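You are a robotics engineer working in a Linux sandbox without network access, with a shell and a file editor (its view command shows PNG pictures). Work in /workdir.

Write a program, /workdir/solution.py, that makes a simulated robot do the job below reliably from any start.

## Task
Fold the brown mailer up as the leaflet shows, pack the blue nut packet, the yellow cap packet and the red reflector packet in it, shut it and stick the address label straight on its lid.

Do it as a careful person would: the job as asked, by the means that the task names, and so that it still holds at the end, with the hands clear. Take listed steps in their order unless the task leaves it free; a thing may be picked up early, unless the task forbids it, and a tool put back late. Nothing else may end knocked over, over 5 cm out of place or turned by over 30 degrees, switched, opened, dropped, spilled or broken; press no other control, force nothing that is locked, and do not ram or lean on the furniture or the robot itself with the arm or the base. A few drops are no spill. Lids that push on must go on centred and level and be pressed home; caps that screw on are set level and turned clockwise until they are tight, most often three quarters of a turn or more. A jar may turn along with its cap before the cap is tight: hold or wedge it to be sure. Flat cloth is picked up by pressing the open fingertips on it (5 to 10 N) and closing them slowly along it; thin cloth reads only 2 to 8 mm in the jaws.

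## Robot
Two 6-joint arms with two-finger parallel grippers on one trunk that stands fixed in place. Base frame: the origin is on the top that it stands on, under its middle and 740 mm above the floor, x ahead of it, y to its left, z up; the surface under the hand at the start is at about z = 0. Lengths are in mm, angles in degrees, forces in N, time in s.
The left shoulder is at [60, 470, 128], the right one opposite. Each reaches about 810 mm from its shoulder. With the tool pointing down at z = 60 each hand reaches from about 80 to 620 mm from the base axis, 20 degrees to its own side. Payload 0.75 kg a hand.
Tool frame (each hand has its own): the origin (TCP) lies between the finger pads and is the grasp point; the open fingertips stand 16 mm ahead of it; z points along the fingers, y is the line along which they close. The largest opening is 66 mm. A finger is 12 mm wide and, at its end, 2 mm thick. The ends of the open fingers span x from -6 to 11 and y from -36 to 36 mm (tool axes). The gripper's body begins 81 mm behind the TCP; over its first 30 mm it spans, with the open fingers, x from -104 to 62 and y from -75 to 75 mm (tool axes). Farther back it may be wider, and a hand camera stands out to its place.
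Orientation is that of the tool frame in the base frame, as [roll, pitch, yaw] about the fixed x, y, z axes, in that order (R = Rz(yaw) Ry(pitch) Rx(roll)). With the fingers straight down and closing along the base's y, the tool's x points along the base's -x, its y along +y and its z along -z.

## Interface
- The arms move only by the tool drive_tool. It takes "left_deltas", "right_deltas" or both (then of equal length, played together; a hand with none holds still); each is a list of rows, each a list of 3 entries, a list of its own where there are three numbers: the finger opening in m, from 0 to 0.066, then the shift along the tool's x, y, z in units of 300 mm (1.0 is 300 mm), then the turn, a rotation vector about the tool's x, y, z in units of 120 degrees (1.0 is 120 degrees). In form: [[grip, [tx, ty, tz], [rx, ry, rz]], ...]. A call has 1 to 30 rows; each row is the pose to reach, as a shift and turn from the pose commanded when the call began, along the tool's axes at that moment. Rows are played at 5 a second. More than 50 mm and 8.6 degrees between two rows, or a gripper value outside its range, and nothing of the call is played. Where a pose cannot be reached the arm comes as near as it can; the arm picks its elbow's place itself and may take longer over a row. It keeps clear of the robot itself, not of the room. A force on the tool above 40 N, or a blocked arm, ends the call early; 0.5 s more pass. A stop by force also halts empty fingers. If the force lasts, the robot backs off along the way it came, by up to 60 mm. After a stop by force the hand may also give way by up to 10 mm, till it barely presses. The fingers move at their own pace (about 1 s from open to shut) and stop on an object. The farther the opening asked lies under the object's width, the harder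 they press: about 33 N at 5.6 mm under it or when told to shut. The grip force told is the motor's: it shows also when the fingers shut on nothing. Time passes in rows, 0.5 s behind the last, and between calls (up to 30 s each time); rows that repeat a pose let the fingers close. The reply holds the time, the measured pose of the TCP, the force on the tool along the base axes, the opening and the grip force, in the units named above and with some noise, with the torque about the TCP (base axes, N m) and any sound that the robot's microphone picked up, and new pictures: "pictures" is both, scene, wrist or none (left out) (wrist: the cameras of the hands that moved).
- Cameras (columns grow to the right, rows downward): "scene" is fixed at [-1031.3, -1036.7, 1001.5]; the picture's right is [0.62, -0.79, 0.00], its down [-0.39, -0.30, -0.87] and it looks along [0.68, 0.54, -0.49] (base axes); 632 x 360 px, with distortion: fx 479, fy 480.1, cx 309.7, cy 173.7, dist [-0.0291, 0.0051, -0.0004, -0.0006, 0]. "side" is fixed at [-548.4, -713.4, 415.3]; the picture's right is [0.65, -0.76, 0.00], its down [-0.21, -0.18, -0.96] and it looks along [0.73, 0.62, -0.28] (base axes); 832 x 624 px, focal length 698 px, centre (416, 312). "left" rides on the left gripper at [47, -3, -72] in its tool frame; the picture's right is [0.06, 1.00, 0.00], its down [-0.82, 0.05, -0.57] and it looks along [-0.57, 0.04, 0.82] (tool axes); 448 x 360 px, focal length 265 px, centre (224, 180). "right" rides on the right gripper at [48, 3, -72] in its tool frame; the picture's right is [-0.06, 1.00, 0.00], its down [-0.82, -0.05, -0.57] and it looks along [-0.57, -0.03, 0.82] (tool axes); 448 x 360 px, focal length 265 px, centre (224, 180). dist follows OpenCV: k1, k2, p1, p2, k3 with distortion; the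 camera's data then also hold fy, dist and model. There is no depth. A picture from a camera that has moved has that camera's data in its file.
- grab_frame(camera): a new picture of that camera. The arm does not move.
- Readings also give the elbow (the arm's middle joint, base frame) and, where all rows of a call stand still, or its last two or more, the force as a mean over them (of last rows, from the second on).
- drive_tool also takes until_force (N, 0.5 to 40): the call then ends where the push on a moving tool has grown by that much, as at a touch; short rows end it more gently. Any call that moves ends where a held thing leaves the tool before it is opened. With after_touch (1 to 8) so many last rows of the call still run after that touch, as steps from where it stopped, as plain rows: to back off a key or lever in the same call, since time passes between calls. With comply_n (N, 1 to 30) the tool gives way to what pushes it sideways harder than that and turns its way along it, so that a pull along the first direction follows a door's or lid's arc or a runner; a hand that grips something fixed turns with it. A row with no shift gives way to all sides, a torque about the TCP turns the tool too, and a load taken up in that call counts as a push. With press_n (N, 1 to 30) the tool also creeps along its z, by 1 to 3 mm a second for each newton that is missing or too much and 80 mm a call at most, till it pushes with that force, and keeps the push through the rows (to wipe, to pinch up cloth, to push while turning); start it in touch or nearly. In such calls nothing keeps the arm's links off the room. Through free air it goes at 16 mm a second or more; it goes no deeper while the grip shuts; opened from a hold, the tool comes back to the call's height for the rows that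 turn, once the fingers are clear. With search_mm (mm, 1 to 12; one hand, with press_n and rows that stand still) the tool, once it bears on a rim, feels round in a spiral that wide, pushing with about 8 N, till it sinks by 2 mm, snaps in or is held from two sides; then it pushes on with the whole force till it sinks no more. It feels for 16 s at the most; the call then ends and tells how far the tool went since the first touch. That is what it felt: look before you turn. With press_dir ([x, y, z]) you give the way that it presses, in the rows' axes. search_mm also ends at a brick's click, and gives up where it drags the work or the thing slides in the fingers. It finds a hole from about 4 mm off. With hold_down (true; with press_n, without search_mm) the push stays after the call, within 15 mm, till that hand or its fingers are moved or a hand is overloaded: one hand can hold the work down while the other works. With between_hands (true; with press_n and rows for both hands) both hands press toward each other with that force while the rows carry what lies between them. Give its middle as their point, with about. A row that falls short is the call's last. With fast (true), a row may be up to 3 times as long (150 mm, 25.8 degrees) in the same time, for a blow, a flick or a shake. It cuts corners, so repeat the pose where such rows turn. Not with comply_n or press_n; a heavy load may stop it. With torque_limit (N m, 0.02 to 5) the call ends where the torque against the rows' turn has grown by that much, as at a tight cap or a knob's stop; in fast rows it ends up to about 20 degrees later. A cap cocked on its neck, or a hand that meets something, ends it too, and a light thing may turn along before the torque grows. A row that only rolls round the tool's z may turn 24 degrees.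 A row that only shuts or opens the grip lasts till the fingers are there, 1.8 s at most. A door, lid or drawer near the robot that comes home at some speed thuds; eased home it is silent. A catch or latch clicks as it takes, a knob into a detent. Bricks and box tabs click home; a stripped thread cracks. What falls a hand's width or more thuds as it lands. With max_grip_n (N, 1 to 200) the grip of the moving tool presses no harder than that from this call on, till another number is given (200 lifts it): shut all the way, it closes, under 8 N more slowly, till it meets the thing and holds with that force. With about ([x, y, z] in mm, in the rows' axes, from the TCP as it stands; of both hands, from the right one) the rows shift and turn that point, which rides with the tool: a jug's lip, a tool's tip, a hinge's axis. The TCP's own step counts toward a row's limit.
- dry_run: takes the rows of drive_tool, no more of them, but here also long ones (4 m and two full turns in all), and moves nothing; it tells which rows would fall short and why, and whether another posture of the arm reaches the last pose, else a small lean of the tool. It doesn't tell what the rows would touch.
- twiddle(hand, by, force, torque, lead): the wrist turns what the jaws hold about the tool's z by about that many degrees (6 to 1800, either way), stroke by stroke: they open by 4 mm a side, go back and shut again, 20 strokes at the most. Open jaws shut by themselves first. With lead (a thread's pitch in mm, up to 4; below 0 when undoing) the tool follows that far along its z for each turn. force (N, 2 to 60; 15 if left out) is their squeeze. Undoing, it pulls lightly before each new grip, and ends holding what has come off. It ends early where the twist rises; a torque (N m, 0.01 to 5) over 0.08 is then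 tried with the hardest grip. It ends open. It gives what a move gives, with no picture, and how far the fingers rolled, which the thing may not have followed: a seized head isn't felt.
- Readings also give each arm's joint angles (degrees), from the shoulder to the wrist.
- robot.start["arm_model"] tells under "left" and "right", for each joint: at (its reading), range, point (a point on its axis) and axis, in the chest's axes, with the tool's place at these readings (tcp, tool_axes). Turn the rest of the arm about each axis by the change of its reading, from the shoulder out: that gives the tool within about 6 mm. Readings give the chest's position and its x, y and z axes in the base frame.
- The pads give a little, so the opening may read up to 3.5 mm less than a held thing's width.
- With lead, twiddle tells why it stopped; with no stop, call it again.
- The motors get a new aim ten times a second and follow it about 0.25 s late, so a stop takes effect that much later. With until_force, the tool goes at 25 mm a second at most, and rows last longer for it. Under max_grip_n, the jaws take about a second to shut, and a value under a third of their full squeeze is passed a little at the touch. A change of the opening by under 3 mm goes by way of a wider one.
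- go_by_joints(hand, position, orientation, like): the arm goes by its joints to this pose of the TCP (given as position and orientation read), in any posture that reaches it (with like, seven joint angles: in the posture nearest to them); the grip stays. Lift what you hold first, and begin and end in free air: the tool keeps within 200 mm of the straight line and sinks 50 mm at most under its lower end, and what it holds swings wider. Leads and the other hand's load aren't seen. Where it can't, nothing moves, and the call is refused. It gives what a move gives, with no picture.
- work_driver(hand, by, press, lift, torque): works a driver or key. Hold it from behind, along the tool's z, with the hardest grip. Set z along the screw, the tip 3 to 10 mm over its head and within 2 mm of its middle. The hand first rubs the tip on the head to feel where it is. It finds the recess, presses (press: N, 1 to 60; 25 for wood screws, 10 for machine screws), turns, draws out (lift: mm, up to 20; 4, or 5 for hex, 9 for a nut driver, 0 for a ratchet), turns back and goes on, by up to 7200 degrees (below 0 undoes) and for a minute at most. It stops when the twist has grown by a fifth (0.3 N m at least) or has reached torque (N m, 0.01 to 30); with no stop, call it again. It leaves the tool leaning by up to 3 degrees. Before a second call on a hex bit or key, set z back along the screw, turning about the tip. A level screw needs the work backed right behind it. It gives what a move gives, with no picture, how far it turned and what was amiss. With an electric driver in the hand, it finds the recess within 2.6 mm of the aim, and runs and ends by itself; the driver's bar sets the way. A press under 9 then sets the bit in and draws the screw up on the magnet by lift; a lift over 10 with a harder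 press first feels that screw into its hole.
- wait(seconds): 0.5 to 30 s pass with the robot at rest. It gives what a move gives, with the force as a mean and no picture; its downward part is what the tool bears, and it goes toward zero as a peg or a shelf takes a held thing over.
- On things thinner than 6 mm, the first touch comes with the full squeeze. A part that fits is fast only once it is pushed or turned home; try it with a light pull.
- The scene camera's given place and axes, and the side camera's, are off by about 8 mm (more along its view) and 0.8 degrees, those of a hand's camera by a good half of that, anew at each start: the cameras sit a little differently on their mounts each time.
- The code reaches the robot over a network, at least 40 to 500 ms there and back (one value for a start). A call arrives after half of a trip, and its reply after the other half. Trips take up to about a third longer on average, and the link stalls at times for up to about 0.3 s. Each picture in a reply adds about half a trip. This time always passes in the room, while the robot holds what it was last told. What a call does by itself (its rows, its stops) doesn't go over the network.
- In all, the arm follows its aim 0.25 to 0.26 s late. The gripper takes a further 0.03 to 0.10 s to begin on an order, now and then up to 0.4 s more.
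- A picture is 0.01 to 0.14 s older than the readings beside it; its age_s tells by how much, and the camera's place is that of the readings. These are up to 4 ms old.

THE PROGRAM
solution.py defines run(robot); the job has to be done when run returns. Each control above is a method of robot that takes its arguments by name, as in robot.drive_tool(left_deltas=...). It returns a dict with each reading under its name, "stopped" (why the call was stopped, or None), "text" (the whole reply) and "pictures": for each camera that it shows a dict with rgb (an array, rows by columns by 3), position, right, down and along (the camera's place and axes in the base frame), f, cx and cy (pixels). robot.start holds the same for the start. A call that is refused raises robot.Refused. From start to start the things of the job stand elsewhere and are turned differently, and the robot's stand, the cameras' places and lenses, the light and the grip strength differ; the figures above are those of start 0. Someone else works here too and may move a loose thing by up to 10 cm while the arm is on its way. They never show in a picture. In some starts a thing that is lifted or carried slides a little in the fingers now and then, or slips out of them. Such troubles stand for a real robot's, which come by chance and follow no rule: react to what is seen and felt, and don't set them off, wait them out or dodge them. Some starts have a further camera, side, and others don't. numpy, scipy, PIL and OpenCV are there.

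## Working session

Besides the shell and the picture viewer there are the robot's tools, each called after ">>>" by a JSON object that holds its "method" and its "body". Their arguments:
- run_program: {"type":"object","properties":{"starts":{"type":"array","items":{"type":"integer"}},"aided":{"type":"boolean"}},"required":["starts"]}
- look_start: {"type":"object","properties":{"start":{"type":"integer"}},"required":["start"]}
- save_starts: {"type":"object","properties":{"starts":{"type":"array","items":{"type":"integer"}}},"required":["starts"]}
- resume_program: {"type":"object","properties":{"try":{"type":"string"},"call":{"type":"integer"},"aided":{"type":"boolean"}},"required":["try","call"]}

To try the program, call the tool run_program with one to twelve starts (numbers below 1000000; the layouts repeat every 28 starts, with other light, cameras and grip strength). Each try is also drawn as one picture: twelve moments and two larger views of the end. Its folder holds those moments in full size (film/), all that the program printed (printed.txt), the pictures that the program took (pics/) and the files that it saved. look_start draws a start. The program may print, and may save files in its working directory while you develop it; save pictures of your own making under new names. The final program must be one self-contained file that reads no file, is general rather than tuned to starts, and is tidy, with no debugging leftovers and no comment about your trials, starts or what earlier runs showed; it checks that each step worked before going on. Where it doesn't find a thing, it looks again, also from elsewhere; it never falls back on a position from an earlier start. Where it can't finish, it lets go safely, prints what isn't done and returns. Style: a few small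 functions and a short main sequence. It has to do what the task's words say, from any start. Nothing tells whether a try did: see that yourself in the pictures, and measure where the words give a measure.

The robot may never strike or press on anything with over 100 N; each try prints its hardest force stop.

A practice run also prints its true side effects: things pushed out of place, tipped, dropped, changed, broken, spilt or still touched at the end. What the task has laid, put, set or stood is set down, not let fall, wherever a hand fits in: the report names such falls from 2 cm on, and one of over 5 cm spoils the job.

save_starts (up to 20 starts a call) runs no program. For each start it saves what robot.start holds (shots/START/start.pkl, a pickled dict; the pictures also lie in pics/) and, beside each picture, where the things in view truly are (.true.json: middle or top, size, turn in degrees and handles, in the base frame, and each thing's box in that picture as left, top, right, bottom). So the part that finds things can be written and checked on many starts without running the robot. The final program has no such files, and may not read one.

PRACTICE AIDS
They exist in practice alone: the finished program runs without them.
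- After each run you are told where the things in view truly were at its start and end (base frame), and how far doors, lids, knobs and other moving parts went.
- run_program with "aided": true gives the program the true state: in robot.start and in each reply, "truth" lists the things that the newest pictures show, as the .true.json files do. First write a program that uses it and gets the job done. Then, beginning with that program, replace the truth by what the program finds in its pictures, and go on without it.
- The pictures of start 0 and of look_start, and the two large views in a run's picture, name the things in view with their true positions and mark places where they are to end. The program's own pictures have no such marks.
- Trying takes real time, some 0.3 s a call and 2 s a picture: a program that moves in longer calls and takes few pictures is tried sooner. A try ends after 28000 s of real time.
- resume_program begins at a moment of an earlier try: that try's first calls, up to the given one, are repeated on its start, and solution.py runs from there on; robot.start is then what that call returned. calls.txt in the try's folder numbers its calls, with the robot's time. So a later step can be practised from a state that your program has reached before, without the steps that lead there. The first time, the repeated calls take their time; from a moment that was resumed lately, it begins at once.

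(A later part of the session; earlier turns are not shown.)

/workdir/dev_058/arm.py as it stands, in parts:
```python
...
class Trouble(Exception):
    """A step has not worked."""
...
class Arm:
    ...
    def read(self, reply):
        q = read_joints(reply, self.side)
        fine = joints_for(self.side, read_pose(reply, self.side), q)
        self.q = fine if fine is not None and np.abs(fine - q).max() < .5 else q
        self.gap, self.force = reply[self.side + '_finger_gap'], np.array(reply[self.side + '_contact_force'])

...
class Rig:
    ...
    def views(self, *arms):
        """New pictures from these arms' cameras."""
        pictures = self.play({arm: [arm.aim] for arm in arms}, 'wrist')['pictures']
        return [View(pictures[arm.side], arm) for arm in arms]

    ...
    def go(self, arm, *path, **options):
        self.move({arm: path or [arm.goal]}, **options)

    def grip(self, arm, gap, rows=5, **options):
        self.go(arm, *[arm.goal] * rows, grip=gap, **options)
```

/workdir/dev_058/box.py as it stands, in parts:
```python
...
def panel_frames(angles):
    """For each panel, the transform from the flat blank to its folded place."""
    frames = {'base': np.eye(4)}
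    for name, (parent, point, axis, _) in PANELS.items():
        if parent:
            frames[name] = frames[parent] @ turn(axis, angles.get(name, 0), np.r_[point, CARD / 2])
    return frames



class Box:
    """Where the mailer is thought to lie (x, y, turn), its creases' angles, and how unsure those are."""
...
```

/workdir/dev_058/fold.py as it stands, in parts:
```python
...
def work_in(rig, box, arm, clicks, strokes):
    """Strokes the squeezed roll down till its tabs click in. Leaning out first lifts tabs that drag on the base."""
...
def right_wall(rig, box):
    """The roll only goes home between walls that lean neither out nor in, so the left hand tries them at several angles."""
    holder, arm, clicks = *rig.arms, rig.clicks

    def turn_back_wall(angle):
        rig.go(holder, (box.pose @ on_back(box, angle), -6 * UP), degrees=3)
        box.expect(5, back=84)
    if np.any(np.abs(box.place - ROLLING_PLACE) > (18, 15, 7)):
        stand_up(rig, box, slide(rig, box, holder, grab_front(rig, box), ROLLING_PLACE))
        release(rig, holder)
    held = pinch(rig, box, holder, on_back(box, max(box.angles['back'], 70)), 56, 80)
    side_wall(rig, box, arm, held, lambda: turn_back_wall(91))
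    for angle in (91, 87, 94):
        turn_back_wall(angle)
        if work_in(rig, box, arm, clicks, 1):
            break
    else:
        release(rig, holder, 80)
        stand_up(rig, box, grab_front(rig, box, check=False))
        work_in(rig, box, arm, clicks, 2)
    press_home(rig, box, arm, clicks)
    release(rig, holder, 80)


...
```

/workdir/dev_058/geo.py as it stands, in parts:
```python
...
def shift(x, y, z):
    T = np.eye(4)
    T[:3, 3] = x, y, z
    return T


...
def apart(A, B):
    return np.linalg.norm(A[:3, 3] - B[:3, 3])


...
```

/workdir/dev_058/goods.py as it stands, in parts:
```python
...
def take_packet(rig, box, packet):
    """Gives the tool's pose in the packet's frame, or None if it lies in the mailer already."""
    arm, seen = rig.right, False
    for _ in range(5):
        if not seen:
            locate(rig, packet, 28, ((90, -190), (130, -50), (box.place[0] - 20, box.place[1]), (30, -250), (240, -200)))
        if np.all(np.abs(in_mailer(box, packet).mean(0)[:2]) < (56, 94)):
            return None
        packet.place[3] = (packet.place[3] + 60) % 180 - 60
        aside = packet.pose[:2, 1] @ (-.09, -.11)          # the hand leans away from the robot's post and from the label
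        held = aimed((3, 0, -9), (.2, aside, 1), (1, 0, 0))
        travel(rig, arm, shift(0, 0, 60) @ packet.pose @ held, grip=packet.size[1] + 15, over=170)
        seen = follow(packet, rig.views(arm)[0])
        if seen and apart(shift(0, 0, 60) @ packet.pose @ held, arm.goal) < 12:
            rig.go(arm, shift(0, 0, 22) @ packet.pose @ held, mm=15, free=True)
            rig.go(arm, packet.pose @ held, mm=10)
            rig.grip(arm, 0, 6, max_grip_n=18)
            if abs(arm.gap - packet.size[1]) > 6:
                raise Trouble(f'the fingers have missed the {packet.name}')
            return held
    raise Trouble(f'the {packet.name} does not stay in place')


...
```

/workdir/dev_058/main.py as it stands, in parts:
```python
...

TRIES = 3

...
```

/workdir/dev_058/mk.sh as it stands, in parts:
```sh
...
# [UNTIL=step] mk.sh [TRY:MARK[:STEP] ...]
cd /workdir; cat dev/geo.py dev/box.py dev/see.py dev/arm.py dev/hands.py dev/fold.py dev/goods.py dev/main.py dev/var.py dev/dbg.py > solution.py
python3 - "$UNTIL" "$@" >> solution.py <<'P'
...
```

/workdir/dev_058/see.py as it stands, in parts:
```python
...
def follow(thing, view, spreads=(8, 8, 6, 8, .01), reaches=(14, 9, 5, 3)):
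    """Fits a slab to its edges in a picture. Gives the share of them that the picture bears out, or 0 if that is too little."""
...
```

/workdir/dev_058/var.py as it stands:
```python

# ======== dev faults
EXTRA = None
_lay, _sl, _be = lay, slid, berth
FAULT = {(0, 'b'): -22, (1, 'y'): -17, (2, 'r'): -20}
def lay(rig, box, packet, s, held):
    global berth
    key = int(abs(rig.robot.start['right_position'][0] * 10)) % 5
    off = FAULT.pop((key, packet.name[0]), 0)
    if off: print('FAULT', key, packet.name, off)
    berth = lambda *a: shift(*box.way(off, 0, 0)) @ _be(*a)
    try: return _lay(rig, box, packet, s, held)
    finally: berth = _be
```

```bash
cd /workdir; python3 - <<'E'
import re
p='dev/goods.py'; s=open(p).read()
old=s[s.index("        seen = follow(packet, rig.views(arm)[0])\n        if seen and apart"):s.index("    raise Trouble(f'the {packet.name} does not stay in place')")]
new='''        for height, lower in ((60, 22), (22, 0)):
            seen = follow(packet, rig.views(arm)[0])
            if not seen or apart(shift(0, 0, height) @ packet.pose @ held, arm.goal) > 12:
                break
            rig.go(arm, shift(0, 0, lower) @ packet.pose @ held, mm=10, free=lower > 0)
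        else:
            rig.grip(arm, 0, 6, max_grip_n=18)
            if abs(arm.gap - packet.size[1]) > 6:
                raise Trouble(f'the fingers have missed the {packet.name}')
            return held
'''
s=s.replace(old,new); open(p,'w').write(s)
p='dev/fold.py'; s=open(p).read()
s=s.replace('''        if work_in(rig, box, arm, clicks, 1):
            break
''','''        if work_in(rig, box, arm, clicks, 1):
            turn_back_wall(86)          # so that the lid's wing will not catch the left flap
            break
''')
open(p,'w').write(s)
p='dev/main.py'; s=open(p).read()
s=s.replace('TRIES = 3','TRIES = 5'); open(p,'w').write(s)
p='dev/box.py'; s=open(p).read()
s=s.replace('    return frames\n\n\n\nclass','    return frames\n\n\nclass'); open(p,'w').write(s)
E
echo "EXTRA = None" > dev/var.py; cat dev/mk.sh; cat dev/see.py
```

```text
#!/bin/sh
# [UNTIL=step] mk.sh [TRY:MARK[:STEP] ...]
cd /workdir; cat dev/geo.py dev/box.py dev/see.py dev/arm.py dev/hands.py dev/fold.py dev/goods.py dev/main.py dev/var.py dev/dbg.py > solution.py
python3 - "$UNTIL" "$@" >> solution.py <<'P'
import sys,pickle,base64,glob
u,*R=sys.argv[1:]
print('UNTIL =',repr(u)); out=[]
for r in R:
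    t,s,*n=r.split(':'); d=glob.glob(f'runs/{t}')[0]; m=pickle.load(open(d+'/marks.pkl','rb'))[s]
    out.append((n[0] if n else s,m)); print('resume',d[5:],'call',m[0],file=sys.stderr)
print('RESUME =',base64.b64encode(pickle.dumps(out)) if out else None)
P
python3 -m py_compile solution.py


# ---------------------------------------------------------------- seeing

FINGER = np.array([(-2, -.5, 17), (9, -.5, 17), (9, 3.5, 17), (-25, 4, -39), (28, 4, -39), (26, 14, -39), (8, 31, -39), (-25, 6, -60), (10, 31, -60)])


def white_of(picture):
    """A camera's colour cast, from what is bright and nearly grey in its picture."""
    colour = picture['rgb'].reshape(-1, 3) + 4.
    light = colour.mean(1)
    tint = colour / light[:, None]
    grey = (light > .5 * np.percentile(light, 95)) & (colour.max(1) < 250) & (np.ptp(tint, axis=1) < .25)
    return np.median(tint[grey], 0) if grey.sum() > 500 else np.ones(3)


class View:
    """A picture, and the joints of the arm that carries its camera."""

    def __init__(self, picture, arm=None):
        rgb, self.f, self.centre = picture['rgb'], picture['f'], np.array([picture['cx'], picture['cy']]) - .5
        if picture.get('dist') is not None:
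            lens, plain = (np.array([[self.f, 0, self.centre[0]], [0, fy, self.centre[1]], [0, 0, 1]])
                           for fy in (picture.get('fy', self.f), self.f))
            rgb = cv2.undistort(np.ascontiguousarray(rgb), lens, np.array(picture['dist'], float), None, plain)
        self.arm, self.given, self.size = arm, camera_pose(picture), np.array(rgb.shape[1::-1])
        self.q, self.gap = (arm.q, arm.gap) if arm else (None, None)
        white = (arm.white if arm else white_of(picture)).astype(np.float32)
        self.colour = (cv2.GaussianBlur(rgb.astype(np.float32), (0, 0), .7) + 4) / white
        self.warm = np.log(self.colour[..., 0] / self.colour[..., 2])
        self.light = self.colour.mean(2) / np.percentile(self.colour.mean(2), 95)
        brown = (self.warm > np.maximum(.48 - .6 * self.light, .22)) & (self.light > .12)
        self.card = np.where(brown, 1, np.where(self.light > .42, -1, 0)).astype(np.float32)
        self.open = self.unhidden() if arm else np.ones_like(self.card)
        self.card *= self.open

    def unhidden(self):
        """The mask of what the hand's own fingers leave to be seen."""
        mask = np.ones(self.card.shape, np.float32)
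        finger = FINGER + (0, self.gap / 2, 0)
        for points in (finger, finger * (1, -1, 1)):
            cv2.fillConvexPoly(mask, cv2.convexHull(self.project(apply(inv(self.arm.camera), points)).astype(np.int32)), 0)
        return mask

    @property
    def pose(self):
        return self.arm.true(self.q) @ self.arm.camera if self.arm else self.given

    def project(self, points):
        """Pixels of points given in the camera's frame."""
        return points[..., :2] / np.maximum(points[..., 2:], 1.) * self.f + self.centre

    def pixels(self, points):
        return self.project(apply(inv(self.pose), points))

    def on_level(self, pixels, z):
        """The points at height z that these pixels show."""
        T, xy = self.pose, (np.asarray(pixels, float) - self.centre) / self.f
        rays = np.c_[xy, np.ones(len(xy))] @ T[:3, :3].T
        return T[:3, 3] + rays * (z - T[2, 3]) / np.minimum(rays[:, 2:], -1e-3)


def sample(image, pixels, outside=np.nan):
    p = pixels.reshape(-1, pixels.shape[-2], 2).astype(np.float32)
    return cv2.remap(image, p[..., 0], p[..., 1], cv2.INTER_LINEAR, borderMode=cv2.BORDER_CONSTANT,
                     borderValue=outside).reshape(pixels.shape[:-1])


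def across(directions):
    return directions[:, ::-1] * (-1, 1) / np.maximum(np.linalg.norm(directions, axis=1, keepdims=True), 1e-9)


def find_falls(image, light, pixels, normals, reach, least):
    """How far along each normal the image falls by least or more, toward something that is not dark; else NaN."""
    if not len(pixels):
        return np.zeros(0)
    along = np.arange(-reach - 3, reach + 3.1, .5)
    line = pixels[:, None] + normals[:, None] * along[:, None]
    values = sample(image, line)
    real = (values[:, :-12] - values[:, 12:] > least) & (sample(light, line)[:, 12:] > .33)
    steep = np.nan_to_num(np.where(real, values[:, 4:-8] - values[:, 8:-4], 0))
    best = (steep * (1 - .5 * (along[6:-6] / reach) ** 2)).argmax(1).clip(1, steep.shape[1] - 2)
    a, b, c = (steep[np.arange(len(best)), best + k] for k in (-1, 0, 1))
    found = along[6:-6][best] + (.25 * (a - c) / np.minimum(a - 2 * b + c, -1e-6)).clip(-.5, .5)
    return np.where(b > least / 3, found, np.nan)


def fit(knobs, observe, reaches):
    """Turns the knobs (holder, key, spread) till the model's edges lie on those in the pictures.

    observe(reach) looks for edges within that many pixels and gives a function for their distances from the model.
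    Returns how unsure each knob remains."""
    def distances(values):
        for (holder, key, _), value in zip(knobs, values):
            holder[key] = value
        return misfit()
    prior, spread = np.array([(holder[key], sigma) for holder, key, sigma in knobs]).T
    x = prior.copy()
    for reach in reaches:
        misfit = observe(reach)
        r, step = distances(x), np.zeros(len(x))
        J = np.array([distances(x + nudge) - r for nudge in np.eye(len(x)) * .01]).T / .01
        for scale in np.array([1, .5, .3, .2, .2]) * reach:
            weighted = J.T / (1 + ((r + J @ step) / scale) ** 2) / (2 + reach / 2) ** 2
            H = weighted @ J + np.diag(spread ** -2.)
            step = -np.linalg.solve(H, weighted @ r + (x - prior) / spread ** 2)
        x += step
        distances(x)
    return np.sqrt(np.diag(np.linalg.inv(H)))


def rim_points():
    """Points along both faces' edges of every panel: the panel's number, the point, and the edge's direction."""
    rows = []
    for number, (*_, outline) in enumerate(PANELS.values()):
        for a, b in zip(np.array(outline, float), np.roll(outline, -1, 0)):
            shares = np.linspace(0, 1, int(np.linalg.norm(b - a) / 4) + 2)[:-1]
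            rows += [(number, *(a + (b - a) * t), z, *unit(b - a), 0, t > 0) for t in shares for z in (0, CARD)]
    rows = np.array(rows)
    return rows[:, 0].astype(int), rows[:, 1:4], rows[:, 4:7], rows[:, 7] > 0


RIM_PANEL, RIM, RIM_ALONG, RIM_STRAIGHT = rim_points()


def folded(box, points=RIM):
    frames = box.pose @ np.array(list(panel_frames(box.angles).values()))
    return np.einsum('nij,nj->ni', frames[RIM_PANEL, :3, :3], points) + frames[RIM_PANEL, :3, 3]


def silhouette(view, rim, scale):
    """The mask that the mailer covers in a view, from its rim points."""
    seen = apply(inv(view.pose), rim)
    pixels = (((view.project(seen) + .5) * scale - .5) * 8).clip(-1e5, 1e5).astype(np.int32)
    mask = np.zeros((view.size[::-1] * scale).astype(int), np.uint8)
    for number in range(len(PANELS)):
        points = pixels[(RIM_PANEL == number) & (seen[:, 2] > 20)]
        if len(points) > 2:
            cv2.fillConvexPoly(mask, cv2.convexHull(points), 1, shift=3)
    return mask


def outline(view, box):
    """The rim points that lie on the mailer's silhouette in a view, their pixels and their outward normals."""
    rim = folded(box)
    mask, pixels = silhouette(view, rim, 3), view.pixels(rim)
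    normals = across(view.pixels(folded(box, RIM + RIM_ALONG)) - pixels)
    covered = sample(mask, (pixels[:, None] + normals[:, None] * np.array([-4, -.8, .8, 4])[:, None]) * 3 + 1, 1)
    outward = covered[:, 1].astype(int) - covered[:, 2]
    inside = ((pixels > 5) & (pixels < view.size - 6)).all(1) & (apply(inv(view.pose), rim)[:, 2] > 20)
    inside &= sample(view.open, pixels, 0) > .5
    index = np.flatnonzero(RIM_STRAIGHT & inside & (outward != 0) & (np.where(outward > 0, covered[:, 3], covered[:, 0]) == 0))
    return index, pixels[index], normals[index] * outward[index, None]


def card_edges(box, views, reach):
    matches = []
    for view in views:
        index, pixels, normals = outline(view, box)
        found = find_falls(view.warm, view.light, pixels, normals, reach, .22)
        ok = ~np.isnan(found)
        matches.append((view, index[ok], normals[ok], ((pixels * normals).sum(1) + found)[ok]))

    def misfit():
        rim = folded(box)
        return np.concatenate([(view.pixels(rim[index]) * normals).sum(1) - at for view, index, normals, at in matches])
    return misfit


def finger_rim(gap):
    """Points on the fingers' edges that the hand's camera sees against the room, and their directions (tool frame)."""
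    edges = (((5.8, 0, 16.4), (-4.8, 0, 0)), ((9.1, 2.3, 13.4), (9.3, 2.9, -32)), ((-2.9, .3, 12.3), (-16.6, 4.6, -46)))
    rows = np.array([(np.add(start, (0, gap / 2, 0)) + t * np.array(way), way) for start, way in edges for t in np.linspace(0, 1, 12)])
    rows = np.concatenate([rows, rows * (1, -1, 1)])
    return rows[:, 0], rows[:, 1]


def finger_edges(views, reach):
    matches = []
    for view in views:
        points, ways = finger_rim(view.gap)
        middles = np.sign(points[:, 1:2]) * (0, view.gap / 2 + 4, 0)
        pixels, ahead, middles = (view.project(apply(inv(view.arm.camera), p)) for p in (points, points + ways * .01, middles))
        normals = across(ahead - pixels)
        normals *= np.sign(((pixels - middles) * normals).sum(1, keepdims=True))
        found = find_falls(-view.light, view.light, pixels, normals, reach, .15)
        ok = ~np.isnan(found)
        matches.append((view, points[ok], normals[ok], ((pixels * normals).sum(1) + found)[ok]))
    return lambda: np.concatenate([(view.project(apply(inv(view.arm.camera), points)) * normals).sum(1) - at
                                   for view, points, normals, at in matches])


def knobs_of(values, spreads):
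    return [(values, i, spread) for i, spread in enumerate(spreads)]


def calibrate(arms, box, views):
    """Finds the arms' stands, their joints' offsets and their cameras' seats from pictures of the fingers and of the flat blank."""
    def observe(reach):
        card, fingers = card_edges(box, views, reach), finger_edges(views, 3)
        return lambda: np.r_[card(), fingers() * (2 + reach / 2) / 3]
    seats = [knob for arm in arms for knob in knobs_of(arm.seat, (4, 4, 7, .5, .5, .5))]
    joints = [knob for arm in arms
              for knob in knobs_of(arm.offsets, (.7, .6, .5, 2.5, 2, 2.5)) + knobs_of(arm.stand, (4.5, 2, 1.5, .4, .45))]
    fit(seats, lambda reach: finger_edges(views, reach), (30, 15, 6, 3))
    for arm in arms:
        arm.seat[3:] = 0
    fit(seats + joints + knobs_of(box.place, (20, 20, 2)), observe, (40, 30, 20, 12, 6, 3, 3))


def likely_places(box, views, reach, turn_reach):
    """The places nearby at which the box covers the most card and the least background, the best first."""
    rim = apply(inv(box.pose), folded(box))
    middles = np.array([rim[RIM_PANEL == number].mean(0) for number in range(len(PANELS))])
    body = (.75 * rim + .25 * middles[RIM_PANEL])[::13]
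    shifts = np.mgrid[-reach:reach:35j, -reach:reach:35j].reshape(2, -1).T + box.place[:2]
    turns = box.place[2] + np.linspace(-turn_reach, turn_reach, 45)
    scores = np.zeros((len(turns), len(shifts)))
    for view in views:
        card = cv2.GaussianBlur(np.minimum(view.card, .4), (0, 0), 2)
        for row, yaw in zip(scores, turns):
            row += sample(card, view.pixels(apply(turn('z', yaw), body) + np.c_[shifts, 0 * shifts[:, 0]][:, None]), 0).mean(1)
    best = scores.max(1)
    peaks = [i for i in np.argsort(-best) if best[i] == best[max(i - 2, 0):i + 3].max()]
    return [np.r_[shifts[scores[i].argmax()], turns[i]] for i in peaks[:6]]


def search(box, views, reach, turn_reach):
    """Puts the box at the place nearby that the pictures bear out best."""
    tried = []
    for box.place[:] in likely_places(box, views, reach, turn_reach):
        fit(knobs_of(box.place, (15, 15, 8)), lambda r: card_edges(box, views, r), (16, 10, 6, 3))
        hits, share = support(box, views)
        tried.append((hits * share, share, *box.place))
    _, share, *box.place[:] = max(tried)
    return share


def support(box, views):
    """Of the silhouette's points that nothing dark hides: how many the pictures bear out, and what share that is."""
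    hits = shown = 0
    for view in views:
        _, pixels, normals = outline(view, box)
        if len(pixels):
            hit = ~np.isnan(find_falls(view.warm, view.light, pixels, normals, 2, .22))
            clear = sample(np.abs(view.card), pixels[:, None] + normals[:, None] * np.array([[-3], [3]]), 0).min(1) > .9
            hits, shown = hits + hit.sum(), shown + (hit | clear).sum()
    return hits, hits / max(shown, 1)


def track(box, views):
    """Fits the mailer's place and its bent creases to the pictures. Gives their support for it."""
    bent = [(box.angles, name, spread) for name, spread in box.unsure.items()]
    unsure = fit(knobs_of(box.place, (8, 8, 3)) + bent, lambda reach: card_edges(box, views, reach), (20, 12, 7, 4, 3))
    box.unsure.update(zip(box.unsure, np.maximum(unsure[3:], 3)))
    return support(box, views)


def scan(box, views, name):
    """Gives a crease that angle at which the mailer covers the most card and the least background."""
    expected, scores = box.angles[name], {}
    for box.angles[name] in [expected, *range(0, 111, 6)]:
        rim = folded(box)
        cover = sum((silhouette(view, rim, 1) * view.card).sum() for view in views)
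        scores[box.angles[name]] = cover - 8 * abs(box.angles[name] - expected)
    box.angles[name] = float(max(scores, key=scores.get))


def sight(box, views, name):
    """Gives a crease that angle at which its flap's rim lies on the strongest edges. For an ear, seen against more card."""
    own = (RIM_PANEL == list(PANELS).index(name)) & RIM_STRAIGHT & (np.abs(RIM[:, 1]) > 107)
    angles = np.arange(-20, 111, 3.)
    scores, frames = 0 * angles, [box.frame(name, **{name: angle}) for angle in angles]
    for view in views:
        shade = np.where(view.open > .5, np.log(view.light), np.nan)
        for i, F in enumerate(frames):
            pixels, ahead = (view.pixels(apply(F, points)) for points in (RIM[own], RIM[own] + RIM_ALONG[own]))
            line = sample(shade, pixels[:, None] + across(ahead - pixels)[:, None] * np.arange(-3, 3.1)[:, None])
            scores[i] += np.nan_to_num(np.abs(line[:, 2:] - line[:, :-2]).max(1)).clip(0, .2).mean()
    best = angles[scores.argmax()]
    if scores.max() > 1.15 * scores[np.abs(angles - best) > 12].max():
        box.expect(3, **{name: best})


def recognise(box, views):
    """Updates the mailer from pictures, doubting more of what was expected the less they bear it out."""
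    lately, best = [name for name, spread in box.unsure.items() if spread > 5], (0, 0, box)
    for enough, doubted, lost in ((.93, (), False), (.8, lately, False), (.8, box.unsure, False), (.7, box.unsure, True)):
        guess = copy.deepcopy(box)
        if lost:
            search(guess, views, 140, 44)
        for name in doubted:
            scan(guess, views, name)
        hits, share = track(guess, views)
        if hits > 40 and hits * share ** 2 > 1.06 * best[0]:
            best = hits * share ** 2, share, guess
        if best[1] >= enough:
            vars(box).update(vars(best[2]))
            for name in lately:
                if name.endswith('ear') and box.angles[name.split('_')[0] + '_outer'] < 25:
                    sight(box, views, name)
            return True
    return False


class Slab:
    """A packet or the label: its size, its hue (None for white), and its top's middle, turn and dip within a frame."""

    def __init__(self, name, size, hue=None):
        self.name, self.size, self.hue = name, np.array(size, float), hue
        self.frame, self.place = np.eye(4), np.zeros(5)

    @property
    def pose(self):
        return self.frame @ shift(*self.place[:3]) @ turn('z', self.place[3]) @ turn('y', self.place[4])

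    @property
    def corners(self):
        return np.array([(x, y, z) for x in (-.5, .5) for y in (-.5, .5) for z in (0, -1)]) * self.size

    def put(self, pose):
        self.frame, self.place[:] = np.eye(4), (*pose[:3, 3], np.degrees(np.arctan2(pose[1, 0], pose[0, 0])), 0)

    def likeness(self, view):
        """For each pixel, from 0 to 1, how much it has this thing's colour."""
        hue, saturation, _ = cv2.split(cv2.cvtColor(view.colour / 255, cv2.COLOR_RGB2HSV))
        if self.hue is None:
            return cv2.morphologyEx(view.light.clip(0, 1) * (1.3 - saturation / .27).clip(0, 1), cv2.MORPH_CLOSE, np.ones((5, 5)))
        middle, spread, vivid = self.hue
        return ((2 - np.abs((hue - middle + 180) % 360 - 180) / spread).clip(0, 1) * ((saturation - vivid) / .25 + .5).clip(0, 1)
                * (view.light / .1 - 1).clip(0, 1))

    def edges(self, view):
        """Points on its silhouette (its own frame), their pixels and their outward normals."""
        ring = self.corners[cv2.convexHull(view.pixels(apply(self.pose, self.corners)).astype(np.float32), returnPoints=False)[:, 0]]
        rows = np.array([(a + (b - a) * t, (b - a) / 100) for a, b in zip(ring, np.roll(ring, -1, 0))
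                         for t in np.linspace(0, 1, int(np.linalg.norm(b - a) / 4) + 2)[1:-1]]).reshape(-1, 2, 3)
        pixels, ahead = (view.pixels(apply(self.pose, points)) for points in (rows[:, 0], rows.sum(1)))
        shown = (sample(view.open, pixels, 0) > .5) & ((pixels > 5) & (pixels < view.size - 6)).all(1)
        return rows[shown, 0], pixels[shown], -across(ahead - pixels)[shown]


def follow(thing, view, spreads=(8, 8, 6, 8, .01), reaches=(14, 9, 5, 3)):
    """Fits a slab to its edges in a picture. Gives the share of them that the picture bears out, or 0 if that is too little."""
    def observe(reach):
        points, pixels, normals = thing.edges(view)
        found = find_falls(likeness, view.open, pixels, normals, reach, .25)
        ok = ~np.isnan(found)
        at = ((pixels * normals).sum(1) + found)[ok]
        observe.hits = ok
        return lambda: (view.pixels(apply(thing.pose, points[ok])) * normals[ok]).sum(1) - at
    likeness, before = thing.likeness(view), thing.place.copy()
    if len(thing.edges(view)[0]) > 20:
        fit(knobs_of(thing.place, spreads), observe, reaches)
        observe(2)
        if observe.hits.sum() > max(20, .6 * len(observe.hits)):
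            return observe.hits.mean()
    thing.place[:] = before
    return 0


def spot(thing, view, level):
    """Seeks a slab whose top lies about at this level, all over a picture. Tells whether it is there."""
    ground = np.dstack([*np.mgrid[-80:400:2., -420:200:2.], np.full((240, 310), level - thing.size[2] / 3)])
    plan_view = sample(thing.likeness(view) * view.open, view.pixels(ground), 0)
    patch, best = np.dstack([*np.mgrid[-58:59:2., -58:59:2.], np.zeros((59, 59))]), []
    for yaw in range(-60, 120, 9):
        outside = (np.abs(apply(turn('z', -yaw), patch)) - thing.size / 2)[..., :2].max(2)
        own = (outside < -1) if thing.hue is None else (outside > -5) & (outside < 3)
        other = (outside > 2) & (outside < 8) if thing.hue is None else (outside > 7) & (outside < 12) | (outside < -9)
        score = cv2.filter2D(plan_view, -1, own / own.sum() - other / other.sum())
        best.append((score.max(), *ground.reshape(-1, 3)[score.argmax(), :2], yaw))
    score, x, y, yaw = max(best)
    thing.put(shift(x, y, level) @ turn('z', yaw))
    return score > .15 and follow(thing, view)
```

```bash
cd /workdir; sh dev/mk.sh && python3 dev/dry.py 0,5 2>&1 | grep -v "[lr]own=-[0-9@]*$" | tail -12 | cut -c1-200
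```

```text
travel:838<raise_side:1188<side_wall:1291 lown=-47@0 R:rail/feeder=7@5 R:f+/feeder=9@5
lay:1550<pack:1575 R:f-/base=4@0 R:f-/left_inner=4@0 R:f+/base=4@0
lay:1551<pack:1575 R:f+/right_top=4@0 R:f+/right_inner=3@0 R:f-/base=2@5 R:f-/left_top=2@0 R:f-/left_inner=1@0 R:f+/base=4@0
fold_flap:1145<wing:1351 LR:bracket/rail=13@0
fold_flap:1146<wing:1351 LR:bracket/rail=13@0
tuck:1369 LR:bracket/rail=12@0
take_label:1601<lay_label:1632<stick_label:1655 R:f+/feeder=9@0 R:f-/feeder=8@5
take_label:1602<lay_label:1632<stick_label:1655 R:f-/feeder=8@5 R:f+/feeder=9@5
fold_flap:1143<ears:1157 R:rail/leaflet=8@5
raise_side:1189<side_wall:1291<right_wall:1309 R:rail/feeder=7@5 R:f+/feeder=9@5
raise_side:1191<side_wall:1291<right_wall:1309 R:rail/feeder=9@5
calls 377 sim s 840 pics 101
```

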